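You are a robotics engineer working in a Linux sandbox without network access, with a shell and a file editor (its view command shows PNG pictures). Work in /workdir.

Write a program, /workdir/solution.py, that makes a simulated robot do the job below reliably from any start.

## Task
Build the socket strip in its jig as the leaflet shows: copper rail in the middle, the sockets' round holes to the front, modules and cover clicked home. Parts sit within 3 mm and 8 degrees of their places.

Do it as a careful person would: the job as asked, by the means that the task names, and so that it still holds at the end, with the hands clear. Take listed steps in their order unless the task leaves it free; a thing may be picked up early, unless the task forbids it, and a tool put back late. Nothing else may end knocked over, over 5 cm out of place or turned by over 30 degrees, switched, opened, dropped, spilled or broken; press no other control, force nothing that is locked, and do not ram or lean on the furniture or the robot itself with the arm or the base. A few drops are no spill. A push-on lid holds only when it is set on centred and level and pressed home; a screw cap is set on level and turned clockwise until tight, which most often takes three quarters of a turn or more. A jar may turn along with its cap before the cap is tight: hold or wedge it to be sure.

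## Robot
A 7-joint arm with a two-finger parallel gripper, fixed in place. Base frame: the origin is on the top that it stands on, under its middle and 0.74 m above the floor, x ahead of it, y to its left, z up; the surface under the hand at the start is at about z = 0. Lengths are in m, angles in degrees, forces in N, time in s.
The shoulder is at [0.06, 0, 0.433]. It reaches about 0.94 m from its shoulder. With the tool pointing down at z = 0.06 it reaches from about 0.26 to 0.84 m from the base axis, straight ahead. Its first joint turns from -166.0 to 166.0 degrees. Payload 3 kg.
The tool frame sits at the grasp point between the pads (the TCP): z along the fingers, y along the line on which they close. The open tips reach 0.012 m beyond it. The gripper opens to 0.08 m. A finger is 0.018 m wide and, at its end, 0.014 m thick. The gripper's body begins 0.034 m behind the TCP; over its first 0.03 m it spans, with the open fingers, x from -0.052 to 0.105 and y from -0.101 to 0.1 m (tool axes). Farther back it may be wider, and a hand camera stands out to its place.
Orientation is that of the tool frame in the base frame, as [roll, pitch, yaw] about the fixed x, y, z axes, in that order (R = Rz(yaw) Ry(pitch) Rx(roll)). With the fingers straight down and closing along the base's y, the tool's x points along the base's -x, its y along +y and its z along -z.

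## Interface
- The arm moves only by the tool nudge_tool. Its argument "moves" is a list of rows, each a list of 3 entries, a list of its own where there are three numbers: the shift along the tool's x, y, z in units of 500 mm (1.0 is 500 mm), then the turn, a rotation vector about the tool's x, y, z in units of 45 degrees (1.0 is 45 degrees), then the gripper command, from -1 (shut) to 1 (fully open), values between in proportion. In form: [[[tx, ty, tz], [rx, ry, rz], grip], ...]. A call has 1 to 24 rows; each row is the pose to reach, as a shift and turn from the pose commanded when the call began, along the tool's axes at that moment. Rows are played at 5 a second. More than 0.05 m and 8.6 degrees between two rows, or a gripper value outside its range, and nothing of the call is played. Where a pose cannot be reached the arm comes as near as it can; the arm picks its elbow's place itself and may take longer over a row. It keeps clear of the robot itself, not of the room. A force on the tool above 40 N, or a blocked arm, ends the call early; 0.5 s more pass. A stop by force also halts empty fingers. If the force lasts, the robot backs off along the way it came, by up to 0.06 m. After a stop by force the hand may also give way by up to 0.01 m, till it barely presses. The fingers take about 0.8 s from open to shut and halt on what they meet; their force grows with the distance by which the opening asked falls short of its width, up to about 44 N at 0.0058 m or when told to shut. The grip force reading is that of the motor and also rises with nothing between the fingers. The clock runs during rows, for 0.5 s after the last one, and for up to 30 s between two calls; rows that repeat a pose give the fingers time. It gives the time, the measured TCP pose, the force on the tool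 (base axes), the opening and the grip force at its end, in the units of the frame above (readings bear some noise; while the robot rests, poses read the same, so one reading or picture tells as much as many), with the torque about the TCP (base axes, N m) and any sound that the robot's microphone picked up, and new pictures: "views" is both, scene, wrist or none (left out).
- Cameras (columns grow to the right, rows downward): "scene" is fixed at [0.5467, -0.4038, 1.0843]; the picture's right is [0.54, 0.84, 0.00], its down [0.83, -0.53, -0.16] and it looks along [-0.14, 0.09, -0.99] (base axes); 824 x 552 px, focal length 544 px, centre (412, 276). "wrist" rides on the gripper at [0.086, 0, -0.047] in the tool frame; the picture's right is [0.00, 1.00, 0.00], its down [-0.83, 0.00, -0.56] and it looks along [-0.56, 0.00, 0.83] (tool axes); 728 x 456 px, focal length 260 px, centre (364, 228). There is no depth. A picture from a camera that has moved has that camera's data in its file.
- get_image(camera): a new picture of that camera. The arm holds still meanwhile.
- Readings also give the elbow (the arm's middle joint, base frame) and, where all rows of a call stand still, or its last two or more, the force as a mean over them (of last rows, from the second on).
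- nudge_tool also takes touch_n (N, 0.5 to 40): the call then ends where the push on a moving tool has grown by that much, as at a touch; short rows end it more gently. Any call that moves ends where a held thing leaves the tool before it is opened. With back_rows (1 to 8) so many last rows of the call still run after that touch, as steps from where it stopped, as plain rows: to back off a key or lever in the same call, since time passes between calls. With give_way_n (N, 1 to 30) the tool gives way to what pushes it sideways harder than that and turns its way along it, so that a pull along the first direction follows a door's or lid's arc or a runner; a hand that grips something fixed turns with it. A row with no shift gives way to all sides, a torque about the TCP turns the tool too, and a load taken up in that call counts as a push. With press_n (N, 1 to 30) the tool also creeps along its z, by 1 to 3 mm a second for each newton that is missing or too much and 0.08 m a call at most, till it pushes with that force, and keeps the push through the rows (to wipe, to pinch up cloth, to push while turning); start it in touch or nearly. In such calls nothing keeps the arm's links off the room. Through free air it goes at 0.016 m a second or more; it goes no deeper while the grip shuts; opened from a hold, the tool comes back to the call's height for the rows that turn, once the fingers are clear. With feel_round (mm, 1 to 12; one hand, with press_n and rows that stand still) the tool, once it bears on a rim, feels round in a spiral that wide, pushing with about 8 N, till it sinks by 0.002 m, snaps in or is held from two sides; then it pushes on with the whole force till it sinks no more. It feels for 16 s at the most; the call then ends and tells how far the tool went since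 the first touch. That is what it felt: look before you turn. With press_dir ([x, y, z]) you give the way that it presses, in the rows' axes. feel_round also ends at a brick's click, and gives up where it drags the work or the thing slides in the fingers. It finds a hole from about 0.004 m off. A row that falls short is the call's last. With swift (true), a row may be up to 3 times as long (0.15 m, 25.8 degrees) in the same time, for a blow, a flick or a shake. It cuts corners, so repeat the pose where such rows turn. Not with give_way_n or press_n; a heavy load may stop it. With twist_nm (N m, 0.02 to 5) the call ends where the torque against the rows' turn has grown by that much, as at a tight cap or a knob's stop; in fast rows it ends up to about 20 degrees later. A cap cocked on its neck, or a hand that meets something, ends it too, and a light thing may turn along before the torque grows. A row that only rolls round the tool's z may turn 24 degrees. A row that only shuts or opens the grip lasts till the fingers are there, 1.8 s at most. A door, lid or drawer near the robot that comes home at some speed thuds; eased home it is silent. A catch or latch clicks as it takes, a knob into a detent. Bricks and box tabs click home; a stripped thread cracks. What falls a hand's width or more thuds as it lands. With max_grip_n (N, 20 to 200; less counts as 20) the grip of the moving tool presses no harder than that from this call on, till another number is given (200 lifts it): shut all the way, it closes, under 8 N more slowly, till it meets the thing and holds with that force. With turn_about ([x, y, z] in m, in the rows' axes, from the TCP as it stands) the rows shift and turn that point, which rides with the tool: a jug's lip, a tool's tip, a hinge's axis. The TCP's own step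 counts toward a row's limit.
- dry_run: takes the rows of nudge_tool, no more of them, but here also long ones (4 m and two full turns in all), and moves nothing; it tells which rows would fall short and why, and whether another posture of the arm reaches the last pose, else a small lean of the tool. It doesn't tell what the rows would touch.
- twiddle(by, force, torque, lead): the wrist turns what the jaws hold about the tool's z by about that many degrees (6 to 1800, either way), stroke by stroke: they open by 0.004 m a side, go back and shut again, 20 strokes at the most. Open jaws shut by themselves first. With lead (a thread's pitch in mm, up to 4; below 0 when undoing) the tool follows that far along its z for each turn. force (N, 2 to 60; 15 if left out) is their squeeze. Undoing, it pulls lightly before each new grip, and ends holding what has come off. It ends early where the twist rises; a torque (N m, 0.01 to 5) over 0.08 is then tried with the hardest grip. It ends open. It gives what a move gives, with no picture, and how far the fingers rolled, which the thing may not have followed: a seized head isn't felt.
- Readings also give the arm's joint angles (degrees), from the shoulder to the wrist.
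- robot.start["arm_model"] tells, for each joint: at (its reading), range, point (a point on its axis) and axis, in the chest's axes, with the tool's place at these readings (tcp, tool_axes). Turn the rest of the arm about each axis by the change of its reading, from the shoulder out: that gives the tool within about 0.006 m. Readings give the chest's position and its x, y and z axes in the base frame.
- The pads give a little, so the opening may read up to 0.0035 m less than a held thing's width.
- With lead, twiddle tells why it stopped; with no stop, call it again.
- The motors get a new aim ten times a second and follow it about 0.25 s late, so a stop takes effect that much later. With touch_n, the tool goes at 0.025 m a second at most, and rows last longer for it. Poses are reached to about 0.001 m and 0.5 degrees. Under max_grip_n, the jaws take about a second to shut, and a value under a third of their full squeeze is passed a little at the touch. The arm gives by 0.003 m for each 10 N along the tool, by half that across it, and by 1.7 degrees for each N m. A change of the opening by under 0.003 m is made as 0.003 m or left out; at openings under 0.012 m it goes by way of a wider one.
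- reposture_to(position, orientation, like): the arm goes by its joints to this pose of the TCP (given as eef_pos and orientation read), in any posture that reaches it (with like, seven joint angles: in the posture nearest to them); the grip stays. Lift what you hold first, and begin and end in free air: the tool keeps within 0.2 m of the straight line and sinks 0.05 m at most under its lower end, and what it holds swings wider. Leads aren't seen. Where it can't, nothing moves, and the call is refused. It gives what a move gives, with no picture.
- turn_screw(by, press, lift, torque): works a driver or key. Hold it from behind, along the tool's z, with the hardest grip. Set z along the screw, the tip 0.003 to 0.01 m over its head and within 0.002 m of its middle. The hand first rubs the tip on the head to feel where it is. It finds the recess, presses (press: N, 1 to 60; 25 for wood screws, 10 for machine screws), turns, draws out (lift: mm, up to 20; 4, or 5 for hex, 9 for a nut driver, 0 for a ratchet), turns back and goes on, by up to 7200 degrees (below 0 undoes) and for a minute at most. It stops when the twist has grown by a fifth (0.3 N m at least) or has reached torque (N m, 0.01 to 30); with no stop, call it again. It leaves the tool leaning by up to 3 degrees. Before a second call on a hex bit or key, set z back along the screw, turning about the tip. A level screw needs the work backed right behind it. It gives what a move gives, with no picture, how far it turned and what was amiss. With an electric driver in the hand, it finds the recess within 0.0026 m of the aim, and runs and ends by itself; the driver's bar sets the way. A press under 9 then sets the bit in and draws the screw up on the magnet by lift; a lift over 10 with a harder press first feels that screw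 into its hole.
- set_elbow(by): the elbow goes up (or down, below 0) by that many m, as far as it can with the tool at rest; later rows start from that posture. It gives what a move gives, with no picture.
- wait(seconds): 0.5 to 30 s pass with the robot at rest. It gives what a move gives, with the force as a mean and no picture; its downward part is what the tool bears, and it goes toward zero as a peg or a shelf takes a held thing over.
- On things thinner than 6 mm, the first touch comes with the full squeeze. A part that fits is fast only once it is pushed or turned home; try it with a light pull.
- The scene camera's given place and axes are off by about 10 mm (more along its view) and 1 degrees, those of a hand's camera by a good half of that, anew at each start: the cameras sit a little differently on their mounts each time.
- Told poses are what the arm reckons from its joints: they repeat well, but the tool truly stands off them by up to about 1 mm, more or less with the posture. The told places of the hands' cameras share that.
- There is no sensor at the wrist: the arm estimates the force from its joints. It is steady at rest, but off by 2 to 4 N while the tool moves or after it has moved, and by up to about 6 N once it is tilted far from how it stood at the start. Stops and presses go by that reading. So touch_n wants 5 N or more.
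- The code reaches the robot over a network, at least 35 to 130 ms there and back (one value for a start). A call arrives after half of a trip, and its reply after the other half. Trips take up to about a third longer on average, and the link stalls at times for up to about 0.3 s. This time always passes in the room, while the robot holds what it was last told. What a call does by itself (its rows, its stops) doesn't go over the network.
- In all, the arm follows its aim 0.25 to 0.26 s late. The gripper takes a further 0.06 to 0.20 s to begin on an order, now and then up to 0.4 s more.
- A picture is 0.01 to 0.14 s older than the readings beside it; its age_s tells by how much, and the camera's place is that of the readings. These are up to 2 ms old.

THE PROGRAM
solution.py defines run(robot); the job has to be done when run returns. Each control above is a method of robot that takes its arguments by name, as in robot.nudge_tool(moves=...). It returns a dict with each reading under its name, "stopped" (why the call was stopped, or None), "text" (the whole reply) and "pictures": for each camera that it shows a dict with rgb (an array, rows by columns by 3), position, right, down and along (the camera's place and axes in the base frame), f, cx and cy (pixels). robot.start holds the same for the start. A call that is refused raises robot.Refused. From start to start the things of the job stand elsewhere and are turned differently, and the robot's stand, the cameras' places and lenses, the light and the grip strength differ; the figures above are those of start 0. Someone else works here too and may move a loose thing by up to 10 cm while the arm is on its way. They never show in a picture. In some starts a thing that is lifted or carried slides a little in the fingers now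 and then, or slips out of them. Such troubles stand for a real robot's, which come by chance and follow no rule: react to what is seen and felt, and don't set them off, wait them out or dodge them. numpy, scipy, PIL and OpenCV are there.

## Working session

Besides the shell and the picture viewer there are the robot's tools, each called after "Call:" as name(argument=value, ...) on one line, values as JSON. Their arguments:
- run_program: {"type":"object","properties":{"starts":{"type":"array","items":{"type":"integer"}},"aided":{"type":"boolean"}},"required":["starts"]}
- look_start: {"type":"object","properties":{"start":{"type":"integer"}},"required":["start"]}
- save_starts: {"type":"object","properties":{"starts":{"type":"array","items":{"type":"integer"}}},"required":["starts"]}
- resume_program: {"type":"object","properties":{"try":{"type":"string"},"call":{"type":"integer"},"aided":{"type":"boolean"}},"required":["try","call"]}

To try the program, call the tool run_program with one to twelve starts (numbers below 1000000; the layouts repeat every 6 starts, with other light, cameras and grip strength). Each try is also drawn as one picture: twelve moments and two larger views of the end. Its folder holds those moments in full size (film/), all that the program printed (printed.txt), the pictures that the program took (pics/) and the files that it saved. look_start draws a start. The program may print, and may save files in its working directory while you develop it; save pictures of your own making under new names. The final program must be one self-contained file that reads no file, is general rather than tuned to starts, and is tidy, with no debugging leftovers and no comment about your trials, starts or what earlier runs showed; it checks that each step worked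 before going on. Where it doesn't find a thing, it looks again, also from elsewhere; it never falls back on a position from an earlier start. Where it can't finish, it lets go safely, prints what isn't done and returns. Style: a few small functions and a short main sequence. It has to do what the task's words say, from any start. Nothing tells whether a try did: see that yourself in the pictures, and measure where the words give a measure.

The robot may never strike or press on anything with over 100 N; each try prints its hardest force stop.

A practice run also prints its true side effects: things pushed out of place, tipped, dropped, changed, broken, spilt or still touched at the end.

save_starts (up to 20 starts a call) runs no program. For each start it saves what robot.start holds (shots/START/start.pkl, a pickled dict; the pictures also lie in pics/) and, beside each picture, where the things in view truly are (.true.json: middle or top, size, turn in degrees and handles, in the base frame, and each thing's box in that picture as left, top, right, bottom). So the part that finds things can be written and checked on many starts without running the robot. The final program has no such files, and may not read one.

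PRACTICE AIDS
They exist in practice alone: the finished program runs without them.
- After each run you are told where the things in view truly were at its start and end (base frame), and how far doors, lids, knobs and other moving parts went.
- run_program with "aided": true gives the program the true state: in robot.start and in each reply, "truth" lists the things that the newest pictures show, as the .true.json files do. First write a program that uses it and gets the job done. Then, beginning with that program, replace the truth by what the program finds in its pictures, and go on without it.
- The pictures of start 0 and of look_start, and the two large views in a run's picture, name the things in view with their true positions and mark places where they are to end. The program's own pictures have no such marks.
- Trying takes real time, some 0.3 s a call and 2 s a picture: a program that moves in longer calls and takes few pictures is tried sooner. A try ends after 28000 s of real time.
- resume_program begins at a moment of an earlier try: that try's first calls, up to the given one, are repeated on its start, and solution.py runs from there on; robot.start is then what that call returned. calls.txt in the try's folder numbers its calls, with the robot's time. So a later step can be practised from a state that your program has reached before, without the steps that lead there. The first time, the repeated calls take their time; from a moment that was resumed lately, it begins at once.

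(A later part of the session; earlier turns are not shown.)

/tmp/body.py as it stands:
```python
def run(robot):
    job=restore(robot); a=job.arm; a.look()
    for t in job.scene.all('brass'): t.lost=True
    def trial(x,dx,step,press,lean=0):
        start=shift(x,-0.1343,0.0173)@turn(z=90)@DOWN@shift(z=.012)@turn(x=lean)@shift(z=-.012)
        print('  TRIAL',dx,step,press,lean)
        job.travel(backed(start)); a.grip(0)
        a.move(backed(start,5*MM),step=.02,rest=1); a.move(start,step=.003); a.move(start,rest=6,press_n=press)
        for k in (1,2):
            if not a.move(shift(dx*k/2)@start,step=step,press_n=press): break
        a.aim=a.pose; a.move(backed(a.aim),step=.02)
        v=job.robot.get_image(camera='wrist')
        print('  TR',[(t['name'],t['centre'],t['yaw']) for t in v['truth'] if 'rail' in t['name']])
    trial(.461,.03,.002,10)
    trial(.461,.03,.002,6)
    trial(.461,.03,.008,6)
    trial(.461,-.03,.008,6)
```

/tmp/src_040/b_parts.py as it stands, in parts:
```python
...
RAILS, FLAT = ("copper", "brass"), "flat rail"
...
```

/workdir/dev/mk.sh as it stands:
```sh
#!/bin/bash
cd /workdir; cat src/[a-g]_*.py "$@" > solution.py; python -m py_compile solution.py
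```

```bash
cd /workdir; cat src/g_job.py; cat dev/log.py dev/ed.py
```

```text
# ---------------------------------------------------------------- the job

JIG_STATIONS = (  # the camera's x, y, z in the jig's frame, the hand's heading and its pitch
    (0, -0.03, 0.3, 270, 25), (0, -0.05, 0.2, 270, 0), (0, -0.03, 0.16, 225, 0),
    (-0.1, 0, 0.14, 180, 0), (0, 0.03, 0.2, 135, 0), (0, 0.05, 0.2, 90, 0),
)
TABLE_STATIONS = ((-0.15, 0, 0.3, 150, 34), (0.15, 0.08, 0.3, 90, 34), (0.15, -0.08, 0.3, 270, 34))
HUNT_STATIONS = [(x, y, z, heading, 25) for z in (0.2, 0.3) for x, y, heading in (
    (0.05, -0.1, 90), (0, 0, 270), (-0.05, -0.1, 180), (-0.05, 0, 90), (0.05, 0, 180))]
FIRST_TOUCH = {"socket": 5.5 * MM}  # how far above its seat a part meets its catches
SILENT = ("shell", "boot")  # these go home without a snap
RAIL_TOUCH = 25.5 * MM  # the tool's height over a rail's foot when the shut fingers touch its top
NUDGES = [shift(x * MM, y * MM) for x, y in (  # offsets for one attempt after another
    (0, 0), (-0.7, 0), (0.7, 0), (0, 0), (1.4, 0), (-1.4, 0), (0, 0.7), (0, -0.7), (2.1, 0), (-2.1, 0))]


class Failure(Exception):
    """The job can't be finished."""


class Assembly:
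    """The job. base is what the next part goes into, first the jig and then the shell; load is the held part."""

    def __init__(self, robot):
        self.robot, self.arm, self.scene = robot, Arm(robot), Scene()
        self.planner = Planner(self.arm.chain, self.scene)
        self.base = self.load = None

    # ---- getting about

    def travel(self, goal):
        """Takes the tool to a pose by a clear route."""
        route = self.planner.route(self.arm.joints, goal, self.arm.width, self.load)
        if route is None:
            raise Mishap("there is no clear way")
        for joints in route:
            arrived = self.arm.swing(joints)
            self.check_load()
            if not arrived:
                raise Mishap("the arm didn't get there")

    def check_load(self):
        """Follows the held part. If the fingers are empty, it is taken to lie somewhere below them."""
        if part := self.load:
            part.pose = self.arm.pose @ part.in_hand
            if self.arm.emptied or self.arm.width < np.ptp(part.shape.solids[0], axis=0).min() / 2 + MM:
                part.pose, part.lost, self.load = levelled(part.pose), True, None
                raise Mishap("the fingers are empty")

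    def views_from(self, stations):
        """Pictures from those of the tool's poses that it can get to."""
        for pose in stations:
            with contextlib.suppress(Mishap):
                self.travel(pose)
                yield self.arm.look()

    # ---- finding the kit

    def overviews(self):
        """Pictures from high above the work that the room's camera looks at, then from beside it."""
        camera = self.robot.start["pictures"]["scene"]
        middle = camera["position"] - np.multiply(camera["along"], camera["position"][2] / camera["along"][2])
        shoulder = shift(*self.arm.chain.points[0, :2])
        bearing = np.degrees(np.arctan2(*(middle - shoulder[:3, 3])[1::-1]))
        self.arm.opening = 12 * MM
        self.arm.move(raised(self.arm.aim, max(0, 0.42 - self.arm.aim[2, 3])))
        return self.views_from(station(shoulder @ turn(z=bearing + side), 0.45, 0, 0.55, heading, 34)
                               for side in (0, 15, -15) for heading in (90, 270))

    def find_jig(self, more):
        """Finds the jig in two pictures taken opposite ways round. It lies halfway between
        where they show it, and the difference gives a first correction of the camera's mount."""
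        for views in zip(more, more):
            jig, twin = Thing("jig", np.eye(4)), Thing("jig", np.eye(4))
            if self.scene.find(jig, views[:1], 1.0) and self.scene.find(twin, views[1:], 1.0):
                error = (twin.pose - jig.pose)[:3, 3] / 2
                if np.linalg.norm(error) > 40 * MM or jig.pose[:3, 0] @ twin.pose[:3, 0] < 0.99:
                    continue
                jig.pose, self.arm.mount[:3] = shift(*error) @ jig.pose, error @ views[0].told[:3, :3] / MM
                self.base, self.scene.things = jig, [jig]
                self.scene.learn_bench(views[0], jig)
                return list(views)
        raise Failure("the jig wasn't found")

    def calibrate(self, views):
        """Corrects the camera's mount and the jig's pose, and learns how well edges show."""
        jig = self.base
        jig.pose, share = fit(jig.shape, jig.pose, views, ON_TABLE, self.scene.solids(jig),
                              reaches=(8, 6, 4, 2.5, 1.5, 1.5), calibrate=True)
        self.scene.enough = 0.64 * share
        if share < 0.45:
            raise Failure("the jig couldn't be measured")

    def discover(self, kind, views, more):
        """Adds a thing to the scene; takes more pictures until one shows it."""
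        thing = Thing(kind, self.base.pose)
        while not self.scene.find(thing, views, 0.7):
            views.insert(0, next(more, None))
            if views[0] is None:
                raise Failure(f"the {kind} wasn't found")
        self.scene.things.append(thing)

    def survey(self):
        """Finds the jig, calibrates the camera on it, then finds the rest of the kit."""
        more = self.overviews()
        views = self.find_jig(more)
        self.calibrate(views)
        self.discover("leaflet", views, more)
        for view in self.views_from(station(self.base.pose, *place) for place in JIG_STATIONS):
            views.append(view)
            self.calibrate(views)
        self.calibrate(views)
        views[:0] = self.views_from(station(self.base.pose, *place) for place in TABLE_STATIONS)
        more = self.views_from(station(self.base.pose, x, y, 0.25, heading, 34) for heading in (270, 180, 90)
                               for x in (0.25, -0.25, 0) for y in (-0.08, 0.1))
        for kind in ("rack", "cover", *(step[0] for step in STEPS if step[0] not in ("cover", *RAILS))):
            self.discover(kind, views, more)
        self.find_rails(views)

    def find_rails(self, views):
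        """Measures the rail in each slot of the rack; the reddest is the copper one."""
        rails = [Thing("brass", self.scene.all("rack")[0].pose @ shift(0, y * MM, 6 * MM)) for y in (-30, 0, 30)]
        for rail in rails:
            rail.pose, share = self.scene.best_fit(rail, [rail.pose @ shift(x * MM) for x in range(-16, 17, 4)], views)
            rail.lost = share < 0.6 * self.scene.enough
        redness = [np.subtract(*(self.scene.shine(rail, rail.pose, metal, views) for metal in RAILS)) for rail in rails]
        rails[np.argmax(redness)].kind = "copper"
        self.scene.things += rails

    def hunt(self, part):
        """Looks round about for a part that isn't where it was."""
        frame = shift(*part.pose[:2, 3]) @ turn(z=yaw_of(self.base.pose))
        self.arm.opening, views = 12 * MM, []
        self.arm.move(backed(self.arm.aim, 20 * MM))
        for view in itertools.islice(self.views_from(station(frame, *place) for place in HUNT_STATIONS), 7):
            views.insert(0, view)
            if len(views) > 2 and self.scene.recover(part, views):
                break
        part.hunted = not part.lost
        if part.hunted and part.kind in RAILS:
            self.measure_rail(part, views)

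    def measure_rail(self, rail, views):
        """Measures a fallen rail from close by on both sides; it may lean on something."""
        frame = raised(levelled(rail.pose), rail.pose[2, 3])
        close = list(self.views_from(station(frame, 0, 0.05 * side, 0.1, 180 - 90 * side, 0) for side in SIDES))
        leaning = [raised(frame @ turn(z=yaw) @ turn(x=-45), 3 * MM) for yaw in (0, 180) if rail.form == FLAT]
        rail.pose, _ = self.scene.best_fit(rail, [rail.pose, *leaning], close + views[:2 - len(close)], ANYHOW)

    # ---- moving parts

    def choose(self, kind, seat):
        """A loose part of a kind with a plan for it. A fallen one may be in the way and goes first;
        flat rails and parts near the arm's base are the hardest and go last."""
        for part in self.scene.all(kind):
            if part.lost:
                self.hunt(part)
        loose = [part for part in self.scene.all(kind) if not (part.seated or part.lost)]
        if not loose:
            raise Failure(f"the {kind} is lost")
        shoulder = self.arm.chain.points[0, :2]
        loose.sort(key=lambda part: (part.form == FLAT, not part.hunted, -np.linalg.norm(part.pose[:2, 3] - shoulder)))
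        for self.planner.margin, part in itertools.product((2.5 * MM, 1.2 * MM), loose):
            if plan := self.planner.plan(part, part.pose, seat):
                return part, *plan
        return loose[-1], None, None

    def make_room(self, part, seat):
        """Drags a rail that the fingers can't get round under their shut tips."""
        self.planner.margin = 2.5 * MM
        path = part.kind in RAILS and self.planner.drag(part, seat)
        if not path:
            raise Failure(f"the {part.kind} can't be reached")
        start, part.lost = path[0], True
        self.travel(backed(start))
        self.arm.grip(0)
        self.arm.move(backed(start, 5 * MM), step=0.02, rest=1)
        self.arm.move(start, step=0.003)
        self.arm.move(start, rest=6, press_n=7)
        for pose in path[1:]:
            if not self.arm.move(pose, step=0.008, press_n=7):
                break
        self.arm.aim = self.arm.pose
        self.arm.move(backed(self.arm.aim), step=0.02)

    def approach(self, part, grasp):
        """Hovers over a part and measures it. Tells whether it still lies as the grasp was planned."""
        expected = part.pose
        self.travel(backed(part.pose @ grasp.pose))
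        self.arm.grip(min(80 * MM, grasp.opening + 10 * MM))
        view = self.arm.look()
        if part.kind in RAILS:
            pose, share = fit(part.shape, expected, [view], (0, 3, 0, 0, 0, 1), self.scene.solids(part), axes=expected)
            if seen := share > 0.8 * self.scene.enough:
                part.pose = pose
        else:
            seen = self.scene.find(part, [view], 0.15)
        part.lost, part.hunted = not (seen or part.hunted), False
        if part.lost:
            return False
        change = inverse(expected) @ part.pose
        return (np.linalg.norm(change[:3, 3]) < 12 * MM and np.linalg.norm(turn_of(change)) < 8
                and self.planner.allows(part, part.pose, grasp.pose, grasp.opening, slack=MM))

    def take(self, part, grasp):
        """Grips a part and lifts it. The place that the shell leaves is free for stopovers."""
        goal = part.pose @ grasp.pose
        self.arm.opening = grasp.opening
        self.arm.settle(backed(goal))
        if not self.arm.move(goal, step=0.01, touch_n=12):
            grasp.cost += 15
            raise Mishap("the hand met something")
        if part.form == FLAT:
            self.arm.move(raised(goal, -1.5 * MM))
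        self.arm.grip(0)
        if self.arm.width > grasp.width + 8 * MM:
            self.let_go(grasp.opening)
            part.lost = True
            raise Mishap("it is too wide between the fingers")
        self.arm.emptied = False
        part.in_hand, part.origin, self.load = inverse(grasp.held), part.pose, part
        if part.kind == "shell":
            self.scene.vacant = [part.pose @ shift(x) for x in (0, 0.06, -0.06, 0.12, -0.12)]
        self.check_load()
        self.arm.move(backed(goal), step=0.02)
        self.check_load()

    def let_go(self, opening):
        self.arm.grip(opening)
        self.load = None
        self.arm.move(backed(self.arm.aim), step=0.02)

    def set_down(self, part, release, rest, opening):
        """Lets the held part go at one pose, from which it comes to rest at another."""
        goal = release @ inverse(part.in_hand)
        self.travel(raised(goal, HOVER))
        self.arm.move(raised(goal, 10 * MM))
        self.arm.move(raised(goal, -MM), step=0.005, touch_n=8)
        self.check_load()
        self.let_go(max(opening, 24 * MM))
        part.pose, part.lost = rest, part.form == FLAT

    def measure_load(self, view):
        """Corrects the held part's place in the hand; it can slide and swivel between the pads."""
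        part = self.load
        shape = part.shape.squashed(view.opening) if part.kind == "boot" else part.shape
        held = view.tool @ part.in_hand
        pose, share = fit(shape, held, [view], (1, 0.5, 0.5, 0.3, 0.3, 0.5), reaches=(5, 3, 1.5, 1.5), axes=view.tool)
        if part.kind in RAILS:
            part.pose = slid_to_end(view, pose)
        else:
            slides = [fit(shape, raised(held, -drop * MM), [view], (4, 0.5, 2, 0.3, 4, 0.5), axes=view.tool,
                          reaches=(reach, 6, 4, 2.5, 1.5, 1.5)) for drop in range(-2, 13, 2) for reach in (6, 14)]
            slid, slid_share = max(slides, key=lambda result: result[1])
            part.pose = slid if slid_share > max(share + 0.08, 0.8 * self.scene.enough) else pose
        part.in_hand = inverse(view.tool) @ part.pose

    def measure_base(self, view):
        """Corrects the pose of the base, and with it those of the parts that sit in it."""
        pose, share = fit(self.base.shape, self.base.pose, [view], (1, 1, 0, 0, 0, 0.3),
                          self.scene.solids(self.base), reaches=(4, 2.5, 1.5, 1.5))
        if share > 0.3:
            change = pose @ inverse(self.base.pose)
            for thing in self.scene.things:
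                if thing.seated or thing is self.base:
                    thing.pose = change @ thing.pose

    def push_home(self, part, goal):
        """Pushes the held part down in small steps; the arm's lag tells the force. Tells whether it went home."""
        touch = FIRST_TOUCH.get(part.kind, 1.5 * MM)
        self.arm.move(raised(goal, touch), step=0.01, touch_n=12)
        while not self.arm.snapped:
            height, lag = self.arm.pose[2, 3] - goal[2, 3], self.arm.pose[2, 3] - self.arm.aim[2, 3]
            if part.kind in SILENT and lag > 2.5 * MM and height < 1.5 * MM:
                return True
            if lag > (4.5 * MM if height > touch + 2 * MM else 10.5 * MM) or height < -8 * MM:
                self.arm.move(self.arm.aim, rest=3)
                self.arm.move(raised(goal, height), rest=2)
                return self.arm.snapped
            self.arm.move(raised(goal, self.arm.aim[2, 3] - goal[2, 3] - 2 * MM))
            self.check_load()
        return True

    def insert(self, part, grasp, place, nudge):
        """Lines the held part up over its place in the base, puts it in and lets go."""
        self.travel(backed(self.base.pose @ place @ grasp.release))
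        view = self.arm.look()
        self.measure_load(view)
        self.measure_base(view)
        goal = self.base.pose @ nudge @ place @ inverse(part.in_hand)
        self.arm.settle(raised(goal, 40 * MM))
        self.arm.snapped = False
        if part.kind in RAILS:
            done = self.arm.settle(raised(goal, 5.3 * MM), step=0.01, touch_n=12)
        else:
            done = self.push_home(part, goal)
        self.check_load()
        if not done:
            self.arm.move(raised(goal, HOVER), step=0.02)
            raise Mishap("it didn't go in")
        self.let_go(grasp.opening)
        part.pose = self.base.pose @ place

    def height_at(self, touch):
        """How far above a pose the shut fingers meet something."""
        self.arm.move(raised(touch, 12 * MM))
        self.arm.move(raised(touch, -1.5 * MM), step=0.005, rest=1)
        height = self.arm.pose[2, 3] - touch[2, 3]
        self.arm.move(raised(touch, 12 * MM))
        return height

    def bed_rail(self, place, grasp):
        """Feels whether both ends of a rail are down. A high end is pinched into line and drawn off its perch."""
        middle = self.base.pose @ place @ shift(z=RAIL_TOUCH) @ turn(z=grasp.heading) @ DOWN
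        for draw in (0, 2, 2, -3, None):
            self.arm.opening = 0
            heights = [self.height_at(middle @ shift(x)) for x in (-0.05, 0.05)]
            bedded = max(heights) < 2 * MM and np.ptp(heights) < 1.5 * MM
            if bedded or draw is None:
                self.arm.move(raised(self.arm.aim, HOVER - 12 * MM))
                return bedded
            side = np.sign(heights[1] - heights[0])
            pinch = raised(middle @ shift(side * 0.05), 1.5 * MM)
            self.arm.opening = grasp.opening
            self.arm.move(raised(pinch, 10 * MM), rest=1)
            self.arm.settle(pinch, step=0.005)
            self.arm.grip(0)
            self.arm.settle(pinch @ shift(-side * draw * MM))
            self.arm.grip(grasp.opening)
            self.arm.move(raised(pinch, 10 * MM))

    def sits(self, part, place):
        """Checks in a picture that a part is in its place; where the picture doesn't tell, its snap does."""
        view = self.arm.look()
        self.measure_base(view)
        pose, share = fit(part.shape, self.base.pose @ place, [view], (2, 2, 2, 1, 1, 1), self.scene.solids(part))
        error = inverse(self.base.pose @ place) @ pose
        part.pose = self.base.pose @ place
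        if share < 0.7 * self.scene.enough:
            return self.arm.snapped
        return np.abs(error[:3, 3]).max() < (2.8 + self.arm.snapped) * MM and np.linalg.norm(turn_of(error)) < 5

    def install(self, kind, place):
        """Puts one part of a kind in its place. A part that keeps jamming is put back and gripped anew."""
        nudges = itertools.cycle(NUDGES)
        for attempt in range(30):
            try:
                if not self.load:
                    part, grasp, stopover = self.choose(kind, self.base.pose @ place)
                    if grasp is None:
                        self.make_room(part, self.base.pose @ place)
                    if grasp is None or not self.approach(part, grasp):
                        continue
                    self.take(part, grasp)
                if stopover is not None:
                    self.set_down(part, *stopover, grasp.opening)
                    continue
                self.insert(part, grasp, place, next(nudges))
                if kind in RAILS and not self.bed_rail(place, grasp) or not self.sits(part, place):
                    part.lost = True
                    raise Mishap("it isn't in its place")
                part.seated = True
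                if kind == "shell":
                    self.base = part
                return
            except Mishap as mishap:
                print(f"{kind}: {mishap}")
                if not self.load:
                    self.arm.move(backed(self.arm.aim, max(0, 0.075 - self.arm.aim[2, 3])))
                elif attempt % 4 == 3 and kind not in RAILS:
                    stopover = part.origin, part.origin
        raise Failure(f"the {kind} couldn't be put in")

    def stand_down(self):
        """Puts a held part back where it came from, or else down where it is, and lifts the hand clear."""
        with contextlib.suppress(Mishap, self.robot.Refused):
            if self.load:
                self.set_down(self.load, self.load.origin, self.load.origin, self.arm.width + 10 * MM)
        if self.load:
            self.arm.move(raised(self.arm.aim, -self.arm.aim[2, 3]), touch_n=8)
            self.let_go(self.arm.width + 10 * MM)
        self.arm.move(raised(self.arm.aim, 0.1))


def run(robot):
    job, steps = Assembly(robot), list(STEPS)
    try:
        job.survey()
        while steps:
            kind, *place = steps[0]
            job.install(kind, shift(*np.multiply(place, MM)))
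            del steps[0]
    except (Failure, robot.Refused) as failure:
        print(f"Stopped, as {failure}. Not put in: {', '.join(step[0] for step in steps)}.")
    job.stand_down()


# ======== development logging ========
import pickle, time, sys
np.set_printoptions(suppress=True, linewidth=200, precision=1)
_print=print
def print(*a):
    with open('log.txt','a') as f: _print(*a,file=f)
    if not str(a[0]).startswith((' ','==')): _print(*[str(x)[:150] for x in a])
_J=[None]; _N=[0]; _T0=time.time()
def _d(A,B):
    D=inverse(A)@B; return np.r_[D[:3,3]*1000,turn_of(D)].round(1)
def _p(T): return f"({T[0,3]*1000:.1f},{T[1,3]*1000:.1f},{T[2,3]*1000:.1f}) yaw {yaw_of(T):.1f} tilt {np.degrees(np.arccos(np.clip(abs(T[2,2]),0,1))):.1f}"
def _wrap(cls,name):
    def deco(f):
        old=getattr(cls,name); setattr(cls,name,lambda s,*a,**k:f(old,s,*a,**k))
    return deco
_fit=fit; _S=[]
def fit(*a,**k):
    r=_fit(*a,**k); _S.append(r); return r
def _tail(s):
    r=s.reply; return f"t{r['time_s']:.0f} F{r['wrist_force']} w{r['width']*1000:.1f} g{r['grip_force']}"+''.join(f' {k}={v}' for k,v in r.items() if v and (k in('heard','stopped') or 'reach' in k or 'hardest' in k))
@_wrap(Arm,'look')
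def _(old,s):
    g=s.robot.get_image; got=[]
    class R:
        def get_image(_,**k): got.append(g(**k)); return got[0]
    r=s.robot; s.robot=R(); v=old(s); s.robot=r; _N[0]+=1; v.name=str(_N[0]); J=_J[0]
    pickle.dump({'pic':got[0]['pictures']['wrist'],'width':s.width,'mount':s.mount.copy(),'bench':J.scene.bench,'vacant':J.scene.vacant,'enough':J.scene.enough,'lost':[t.lost for t in J.scene.things],'forms':[t.form for t in J.scene.things],'truth':got[0].get('truth'),'things':[(t.kind,t.pose,t.in_hand if t is J.load else None,t.seated) for t in J.scene.things],'joints':s.joints},open(f'v{_N[0]:03d}.pkl','wb'))
    print(f'  look v{_N[0]} bias',s.bias*1000)
    for t in J.scene.things:
        if t.lost or t.form==FLAT:
            for x in got[0].get('truth') or []:
                if np.linalg.norm(np.subtract(x['centre'][:2],t.pose[:2,3]))<.12 and t.kind in x['name'].replace('strip ',''): print('  TRUTH',x['name'],x['centre'],x['yaw'],'tilt',x['tilt'],x['foot_top_z'])
    return v
@_wrap(Arm,'move')
def _(old,s,goal,*a,**k):
    r=old(s,goal,*a,**k); print('    move',sys._getframe(2).f_code.co_name,_d(goal,s.pose),_tail(s)); return r
@_wrap(Arm,'swing')
def _(old,s,q):
    g=s.robot.reposture_to; rb=s.robot
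    class R:
        Refused=rb.Refused; nudge_tool=staticmethod(rb.nudge_tool)
        def reposture_to(_,**k):
            try: return g(**k)
            except rb.Refused as e: print('!   refused',str(e)); raise
    s.robot=R(); r=old(s,q); s.robot=rb; print('    swing' if r else '!   swing',q.round(),'off',np.abs(s.joints-q).max().round(),f'z{s.pose[2,3]*1000:.0f}',_tail(s)); return r
_gi=Grasp.__init__
def _g(s,k,*w): _gi(s,k,*w); s.way=tuple(int(x) for x in w[:4])
Grasp.__init__=_g
@_wrap(Assembly,'__init__')
def _(old,s,r): _J[0]=s; pickle.dump({k:v for k,v in r.start.items() if k!='pictures'},open('start.pkl','wb')); old(s,r)
@_wrap(Scene,'best_fit')
def _(old,s,t,*a):
    r=old(s,t,*a); s.last=getattr(s,'last',[])+[round(float(r[1]),2)]; return r
@_wrap(Scene,'evidence')
def _(old,s,*a):
    r=old(s,*a); s.last[-1]=(s.last[-1],round(float(r),2)); return r
@_wrap(Scene,'find')
def _(old,s,t,views,*a,**k):
    P=t.pose; s.last=[]; t0=time.time(); r=old(s,t,views,*a,**k); print('  find' if r else '  NOFIND',t.kind,s.last,_p(t.pose),_d(P,t.pose) if t in s.things else '',f'{time.time()-t0:.0f}s'); return r
@_wrap(Scene,'recover')
def _(old,s,t,views):
    s.last=[]; t0=time.time(); r=old(s,t,views); print('  recover' if r else '  NORECOVER',t.form,s.last,_p(t.pose),f'{time.time()-t0:.0f}s'); return r
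@_wrap(Assembly,'hunt')
def _(old,s,t): old(s,t); print('  hunted',t.form,_p(t.pose),t.lost,[round(float(x[1]),2) for x in _S[-3:]])
@_wrap(Planner,'drag')
def _(old,s,t,*a):
    t0=time.time(); r=old(s,t,*a); print('  drag',r and [_p(x) for x in r],f'{time.time()-t0:.0f}s'); return r
@_wrap(Assembly,'calibrate')
def _(old,s,v): r=old(s,v); print(f'  mount{len(v)}',s.arm.mount.round(2).tolist(),'share',round(_S[-1][1],2),_p(s.base.pose)); return r
@_wrap(Assembly,'find_rails')
def _(old,s,v): s.scene.last=[]; old(s,v); print('  rails',s.scene.last,[(t.kind,_p(t.pose)) for t in s.scene.things[-3:]])
@_wrap(Assembly,'choose')
def _(old,s,*a):
    t0=time.time(); r=old(s,*a); print('  plan',r[0].kind,_p(r[0].pose),r[1] and r[1].way,'via '+_p(r[2][0]) if r[2] is not None else '',s.planner.margin*1000,f'{time.time()-t0:.0f}s'); return r
@_wrap(Assembly,'measure_load')
def _(old,s,v):
    P=v.tool@s.load.in_hand; n=len(_S); r=old(s,v); print('  load',_d(P,s.load.pose),round(_S[n][1],2),[(round(float(x[1]),2),_d(P,x[0]).tolist()) for x in sorted(_S[n+1:],key=lambda r:-r[1])[:1]]); return r
@_wrap(Assembly,'measure_base')
def _(old,s,v):
    P=s.base.pose; old(s,v); print('  base',_d(P,_S[-1][0]),round(_S[-1][1],2))
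@_wrap(Assembly,'sits')
def _(old,s,part,place):
    r=old(s,part,place); print('  sits' if r else '! sits',part.kind,_d(s.base.pose@place,_S[-1][0]),round(_S[-1][1],2)); return r
@_wrap(Assembly,'install')
def _(old,s,kind,place): print('==',kind,f'real {time.time()-_T0:.0f}s'); return old(s,kind,place)
_ste=slid_to_end
def slid_to_end(v,P):
    r=_ste(v,P); print('  end',_d(P,r)[0]); return r
@_wrap(Assembly,'bed_rail')
def _(old,s,*a):
    r=old(s,*a); print('  bed' if r else '! bed',r); return r
_shine=Scene.shine
def _sh(s,r,P,m,v):
    x=_shine(s,r,P,m,v); print('  shine',m,r.form,round(x,2),_p(P)); return x
Scene.shine=_sh
def sub(f,a,b,n=1):
    s=open(f).read(); assert s.count(a)>=1,(f,a); open(f,'w').write(s.replace(a,b) if n==0 else s.replace(a,b,n))
def between(f,a,b,new):
    s=open(f).read(); i=s.index(a); j=s.index(b,i); open(f,'w').write(s[:i]+new+s[j:])
p,c,d,e,f,g,l=['/workdir/'+x for x in ('src/b_parts.py','src/c_view.py','src/d_search.py','src/e_plan.py','src/f_arm.py','src/g_job.py','dev/log.py')]
```

```bash
cd /workdir; cat > dev/r69.py <<'EOF'


_sg = seating_grasps
def seating_grasps(kind):
    gs = _sg(kind)
    if kind in RAILS:
        for g_ in gs:
            if g_.way[3] == -28 and g_.cost < 500: g_.cost += 500
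    return gs
EOF
dev/mk.sh dev/log.py dev/r69.py; cat dev/l.sh; cat dev/res.py | head -40
```

```text
#!/bin/bash
# compact view of a log: dev/l.sh RUN [from-pattern] [to-pattern]
sed -n "/${2:-.}/,/${3:-zzzz}/p" /workdir/runs/$1*/log.txt | grep -v '^    swing\|move take.*F[^s]*$\|move grip\|move let_go' | sed 's/move push_home//; s/ bias.*//; s/stopped=stopped in row/STOP/; s/ tilt 0.0//; s/-0\. /0 /g; s/  */ /g' | cut -c1-${W:-125}
"""python dev/res.py RUN K body.py : builds solution.py that resumes at look K of a run"""
import sys,glob,pickle,base64,os,re,zlib
d=sorted(glob.glob(f'/workdir/runs/{sys.argv[1]}*'))[0]; k=int(sys.argv[2]); D=pickle.load(open(f'{d}/v{k:03d}.pkl','rb')); D.pop('pic')
s=int(d.split('start')[1])
f=f'{d}/start.pkl' if os.path.exists(f'{d}/start.pkl') else f'/workdir/shots/{s}/start.pkl'
S=pickle.load(open(f,'rb')); D['start']={x:S[x] for x in ('arm_model','chest position')}
calls=[l.split()[0] for l in open(f'{d}/calls.txt') if 'get_image' in l]
open('/tmp/state.py','w').write(f'''
import base64,zlib
_D=pickle.loads(zlib.decompress(base64.b64decode({base64.b64encode(zlib.compress(pickle.dumps(D)))!r})))
def restore(robot):
    robot.start.update(_D['start']); job=Assembly(robot); job.arm.mount[:]=_D['mount']; job.scene.bench=_D['bench']; job.scene.vacant=_D.get('vacant',[])
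    for kind,pose,ih,seated in _D['things']:
        t=Thing(kind,pose); t.seated=seated; t.in_hand=ih; job.scene.things.append(t)
        if ih is not None: job.load=t; job.arm.opening=0
        if kind=='jig' or kind=='shell' and seated: job.base=t
    job.scene.enough=_D.get('enough',.46)
    for t,l in zip(job.scene.things,_D.get('lost',())): t.lost=l
    for t,l in zip(job.scene.things,_D.get('forms',())): t.form=l
    return job
''')
os.system(f'/workdir/dev/mk.sh dev/log.py /tmp/state.py {sys.argv[3]}'); print('try',os.path.basename(d),'call',calls[k-1])
```

Call:
run_program(starts=[57,64,65,66], aided=true)

```text
start 57: the program ran to its end; ended at 578 s after 408 calls; force stops 0; side effects: none; picture: runs/041_start57/film.png
truly, at the start (base frame, m): bottom shell middle [0.299, -0.324, 0.007], turned 3.0 degrees; brass rail middle [0.45, -0.08, 0.013], turned 0.0 degrees; copper rail middle [0.45, -0.05, 0.013], turned 0.0 degrees; brass rail middle [0.45, -0.11, 0.013], turned 0.0 degrees; cord boot middle [0.753, -0.107, 0.014], turned -20.0 degrees; socket module middle [0.176, -0.239, 0.018], turned -9.0 degrees; socket module middle [0.057, -0.269, 0.018], turned 16.0 degrees; socket module middle [0.25, -0.034, 0.018], turned 13.0 degrees; socket module middle [0.185, -0.089, 0.018], turned 4.0 degrees; switch module middle [0.736, -0.212, 0.019], turned -3.0 degrees; breaker module middle [0.788, -0.229, 0.02], turned -24.0 degrees; charger module middle [0.585, -0.096, 0.018], turned 35.0 degrees; surge module middle [0.659, -0.109, 0.018], turned 14.0 degrees; strip cover middle [0.704, -0.315, 0.016], turned 4.0 degrees
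truly, at the end (base frame, m): bottom shell middle [0.458, -0.199, 0.015], turned 0.0 degrees; cord boot middle [0.283, -0.199, 0.026], turned -1.0 degrees; socket module middle [0.46, -0.199, 0.03], turned 0.0 degrees; socket module middle [0.414, -0.199, 0.03], turned -1.0 degrees; socket module middle [0.506, -0.199, 0.03], turned 0.0 degrees; socket module middle [0.552, -0.199, 0.03], turned 0.0 degrees; switch module middle [0.323, -0.199, 0.031], turned 0.0 degrees; breaker module middle [0.35, -0.199, 0.032], turned 0.0 degrees; charger module middle [0.597, -0.199, 0.03], turned 0.0 degrees; surge module middle [0.373, -0.199, 0.03], turned 0.0 degrees; strip cover middle [0.45, -0.199, 0.032], turned 0.0 degrees; leaflet middle [0.514, 0.086, 0.133], turned 1.0 degrees
brass: the fingers are empty

start 64: the simulator could not run this start; take another

start 65: the program ran to its end; ended at 638 s after 437 calls; force stops 0; side effects: none; picture: runs/041_start65/film.png
truly, at the start (base frame, m): bottom shell middle [0.247, -0.371, 0.007], turned 8.0 degrees; brass rail middle [0.4, -0.13, 0.013], turned 0.0 degrees; copper rail middle [0.4, -0.1, 0.013], turned 0.0 degrees; brass rail middle [0.4, -0.16, 0.013], turned 0.0 degrees; cord boot middle [0.704, -0.178, 0.014], turned 43.0 degrees; socket module middle [0.147, -0.232, 0.018], turned 31.0 degrees; socket module middle [0.01, -0.209, 0.018], turned -38.0 degrees; socket module middle [0.225, -0.058, 0.018], turned 7.0 degrees; socket module middle [0.209, -0.126, 0.018], turned 2.0 degrees; switch module middle [0.654, -0.3, 0.019], turned 3.0 degrees; breaker module middle [0.701, -0.245, 0.02], turned 8.0 degrees; charger module middle [0.619, -0.114, 0.018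], turned 13.0 degrees; surge module middle [0.623, -0.198, 0.018], turned -3.0 degrees; strip cover middle [0.633, -0.378, 0.016], turned 5.0 degrees
truly, at the end (base frame, m): bottom shell middle [0.409, -0.25, 0.015], turned 0.0 degrees; cord boot middle [0.235, -0.251, 0.026], turned 0.0 degrees; socket module middle [0.365, -0.25, 0.03], turned -1.0 degrees; socket module middle [0.412, -0.25, 0.03], turned 0.0 degrees; socket module middle [0.504, -0.25, 0.03], turned 0.0 degrees; socket module middle [0.458, -0.25, 0.03], turned 0.0 degrees; switch module middle [0.274, -0.25, 0.031], turned 0.0 degrees; breaker module middle [0.301, -0.25, 0.032], turned 0.0 degrees; charger module middle [0.548, -0.25, 0.03], turned 0.0 degrees; surge module middle [0.324, -0.25, 0.03], turned 0.0 degrees; strip cover middle [0.401, -0.25, 0.032], turned 0.0 degrees; leaflet middle [0.477, 0.042, 0.133], turned 1.0 degrees
!   refused it found no way there; nothing moved
!   refused it found no way there; nothing moved
!   refused it found no way there; nothing moved
boot: it didn't go in

start 66: the program ran to its end; ended at 571 s after 392 calls; force stops 0; side effects: none; picture: runs/041_start66/film.png
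truly, at the start (base frame, m): bottom shell middle [0.293, -0.337, 0.007], turned -3.0 degrees; brass rail middle [0.452, -0.079, 0.013], turned 0.0 degrees; copper rail middle [0.45, -0.05, 0.013], turned 0.0 degrees; brass rail middle [0.44, -0.109, 0.013], turned 0.0 degrees; cord boot middle [0.761, -0.023, 0.014], turned 35.0 degrees; socket module middle [0.2, -0.252, 0.018], turned 13.0 degrees; socket module middle [0.05, -0.295, 0.018], turned -15.0 degrees; socket module middle [0.263, -0.102, 0.018], turned -14.0 degrees; socket module middle [0.117, -0.185, 0.018], turned 15.0 degrees; switch module middle [0.701, -0.204, 0.019], turned 0.0 degrees; breaker module middle [0.801, -0.166, 0.02], turned -24.0 degrees; charger module middle [0.561, -0.002, 0.018], turned 4.0 degrees; surge module middle [0.731, -0.147, 0.018], turned -11.0 degrees; strip cover middle [0.696, -0.313, 0.016], turned 6.0 degrees; leaflet middle [0.543, 0.142, 0.133], turned 1.0 degrees
truly, at the end (base frame, m): bottom shell middle [0.458, -0.2, 0.015], turned 0.0 degrees; cord boot middle [0.284, -0.201, 0.026], turned 0.0 degrees; socket module middle [0.461, -0.2, 0.03], turned 0.0 degrees; socket module middle [0.415, -0.2, 0.03], turned 0.0 degrees; socket module middle [0.507, -0.2, 0.03], turned 0.0 degrees; socket module middle [0.553, -0.2, 0.03], turned 0.0 degrees; switch module middle [0.323, -0.2, 0.031], turned 0.0 degrees; breaker module middle [0.35, -0.2, 0.032], turned 0.0 degrees; charger module middle [0.597, -0.2, 0.03], turned 0.0 degrees; surge module middle [0.373, -0.2, 0.03], turned 0.0 degrees; strip cover middle [0.45, -0.2, 0.032], turned 0.0 degrees; leaflet middle [0.543, 0.142, 0.133], turned 1.0 degrees
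```

```bash
cd /workdir; for r in 57 65 66; do echo "--- $r"; grep -E "plan (copper|brass)|  end |  bed|! bed|sits (copper|brass)|^brass|^copper|load.*" runs/041_start$r/log.txt | head -19 | cut -c1-130; done
```

```text
--- 57
  load [ 0.2  0.5  0.4 -0.2 -0.1  0. ] 0.7 [(0.7, [0.2, 0.5, 0.4, -0.2, -0.1, 0.0])]
  plan copper (449.4,-48.4,6.0) yaw -0.1 tilt 0.0 (180, 0, -18, -28)  2.5 0s
  end 0.8
  load [ 0.6  0.4  0.  -0.1  0.  -0.1] 0.68 []
  bed True
  sits copper [-0.7  0.   0.3 -0.3  0.1  0.2] 0.66
  plan brass (449.5,-108.5,6.0) yaw -0.1 tilt 0.0 (180, 0, 0, -69)  2.5 0s
  end 0.0
  load [-0.2  0.4  0.1 -0.1 -0.  -0.1] 0.67 []
  bed True
  sits brass [-0.6  0.3  0.7  0.1  0.2  0. ] 0.72
  plan brass (449.4,-78.5,6.0) yaw -0.2 tilt 0.0 (180, 0, -5, -69)  2.5 1s
brass: the fingers are empty
  plan brass (447.2,-78.5,5.6) yaw 0.5 tilt 0.2 (180, 0, -5, -28)  2.5 40s
  end 0.5
  load [-0.3  0.4  0.1 -0.1  0.  -0.1] 0.66 []
  bed True
  sits brass [-1.2 -0.2  0.6 -0.1  0.1  0.1] 0.69
  load [ 0.1  0.5  0.2 -0.  -0.  -0. ] 0.65 [(0.65, [0.1, 0.5, 0.2, -0.0, -0.0, -0.0])]
--- 65
  load [ 0.2  0.4  0.1 -0.  -0.2 -0.1] 0.6 [(0.62, [0.3, 0.4, 0.1, -0.0, -0.3, -0.1])]
  plan copper (400.3,-99.0,6.0) yaw 0.1 tilt 0.0 (180, 0, -14, -28)  2.5 0s
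  end 0.5
  load [ 0.7  0.2  0.1 -0.1  0.1 -0.1] 0.59 []
  bed True
  sits copper [-0.7  0.2  0.7 -0.1  0.2  0.2] 0.65
  plan brass (400.3,-159.0,6.0) yaw 0.1 tilt 0.0 (180, 0, 0, -69)  2.5 0s
  end 0.2
  load [ 0.2  0.3  0.   0.   0.  -0. ] 0.55 []
  bed True
  sits brass [-0.6  0.6  1.   0.1  0.2  0. ] 0.65
  plan brass (400.3,-129.0,6.0) yaw 0.0 tilt 0.0 (180, 0, 0, -69)  2.5 0s
  end -0.4
  load [-0.3 -0.4  0.1  0.   0.   0. ] 0.49 []
  bed True
  sits brass [-0.9 -0.1  0.7  0.1  0.2 -0.2] 0.67
  load [ 0.1  0.5  0.1 -0.  -0.2  0. ] 0.58 [(0.59, [0.3, 0.5, 0.1, -0.0, -0.3, 0.0])]
  load [ 0.1  0.5 -0.4 -0.  -0.2  0.1] 0.61 [(0.61, [0.3, 0.5, -0.4, -0.0, -0.3, 0.1])]
  load [-0.1  0.4  0.  -0.1 -0.  -0.1] 0.57 [(0.57, [-0.1, 0.4, 0.1, -0.1, -0.0, -0.1])]
--- 66
  load [-0.1  0.2  0.3 -0.  -0.   0. ] 0.72 [(0.72, [-0.1, 0.2, 0.3, -0.0, -0.0, 0.0])]
  plan copper (450.9,-49.4,6.0) yaw 0.0 tilt 0.0 (180, 0, 0, -69)  2.5 0s
  end -0.6
  load [-0.7  0.3  0.1 -0.   0.   0. ] 0.71 []
  bed True
  sits copper [-0.3  0.3  0.2  0.1  0.1  0.1] 0.73
  plan brass (452.9,-78.8,6.0) yaw 0.1 tilt 0.0 (180, 0, 0, -69)  2.5 0s
  end -0.2
  load [-0.2 -0.   0.  -0.  -0.  -0.4] 0.56 []
  bed True
  sits brass [-0.8  0.3  0.4  0.   0.   0.2] 0.68
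  plan brass (440.6,-108.7,6.0) yaw -0.1 tilt 0.0 (180, 0, 0, -69)  2.5 0s
  end -0.3
  load [-0.3  0.2  0.1 -0.1  0.  -0. ] 0.7 []
  bed True
  sits brass [-0.8 -0.5  0.7  0.1  0.1  0. ] 0.69
  load [ 0.1  0.2 -0.5 -0.   0.  -0.1] 0.63 [(0.64, [0.2, 0.2, -0.6, -0.0, 0.0, -0.2])]
  load [ 0.4  0.3  0.3  0.  -0.  -0.1] 0.68 [(0.69, [0.4, 0.3, 0.3, 0.0, -0.1, -0.1])]
  load [ 0.5  0.3 -0.3 -0.  -0.1  0.1] 0.65 [(0.67, [0.9, 0.2, -0.5, -0.1, -0.6, 0.1])]
```

View /workdir/runs/041_start57/film.png

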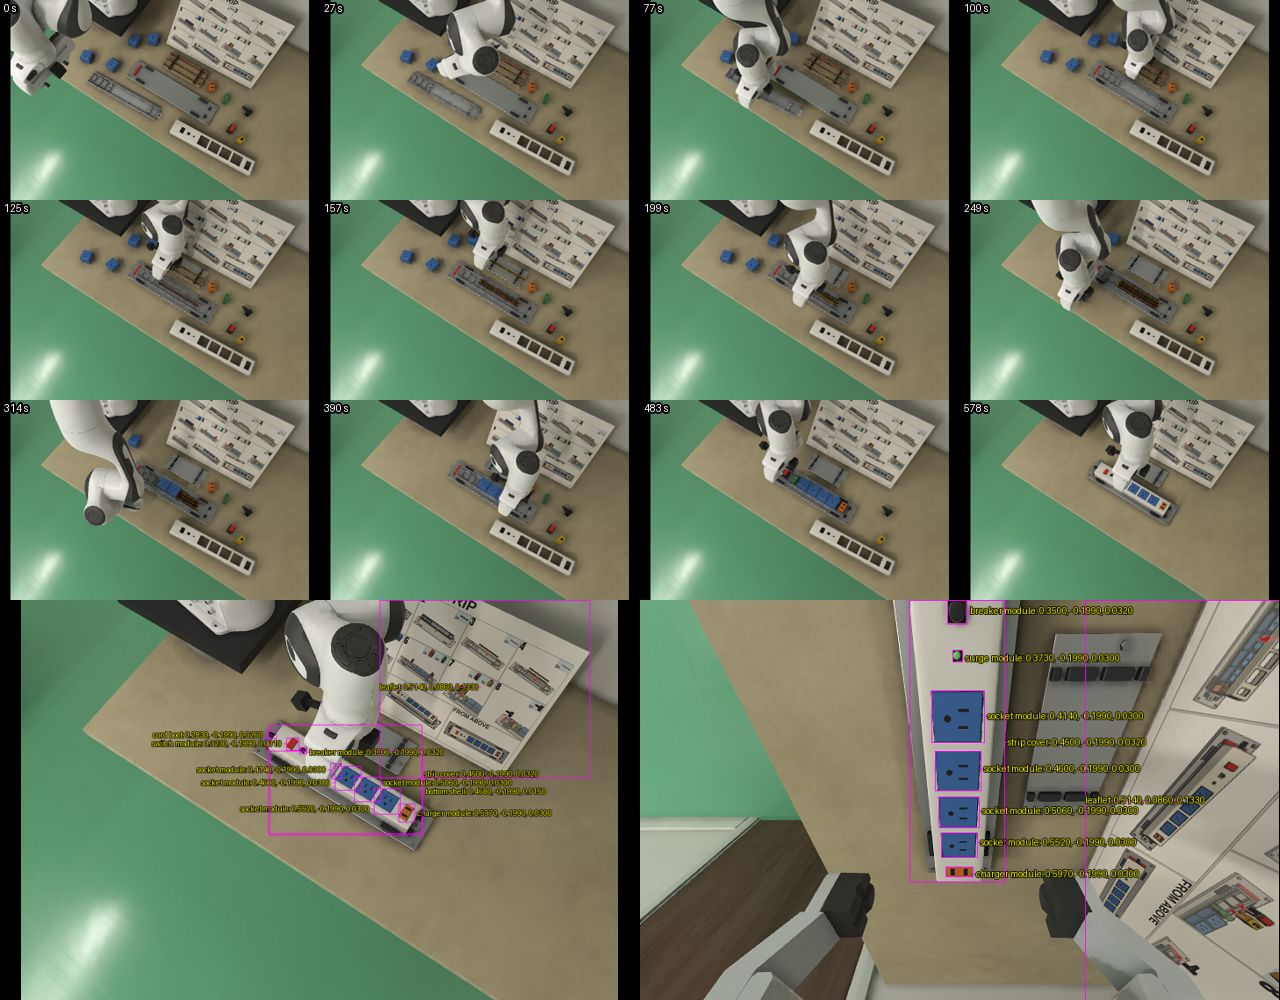

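```bash
cd /workdir; dev/mk.sh dev/log.py; rm -rf /tmp/src_042; cp -r src /tmp/src_042
```

```text
(no output)
```

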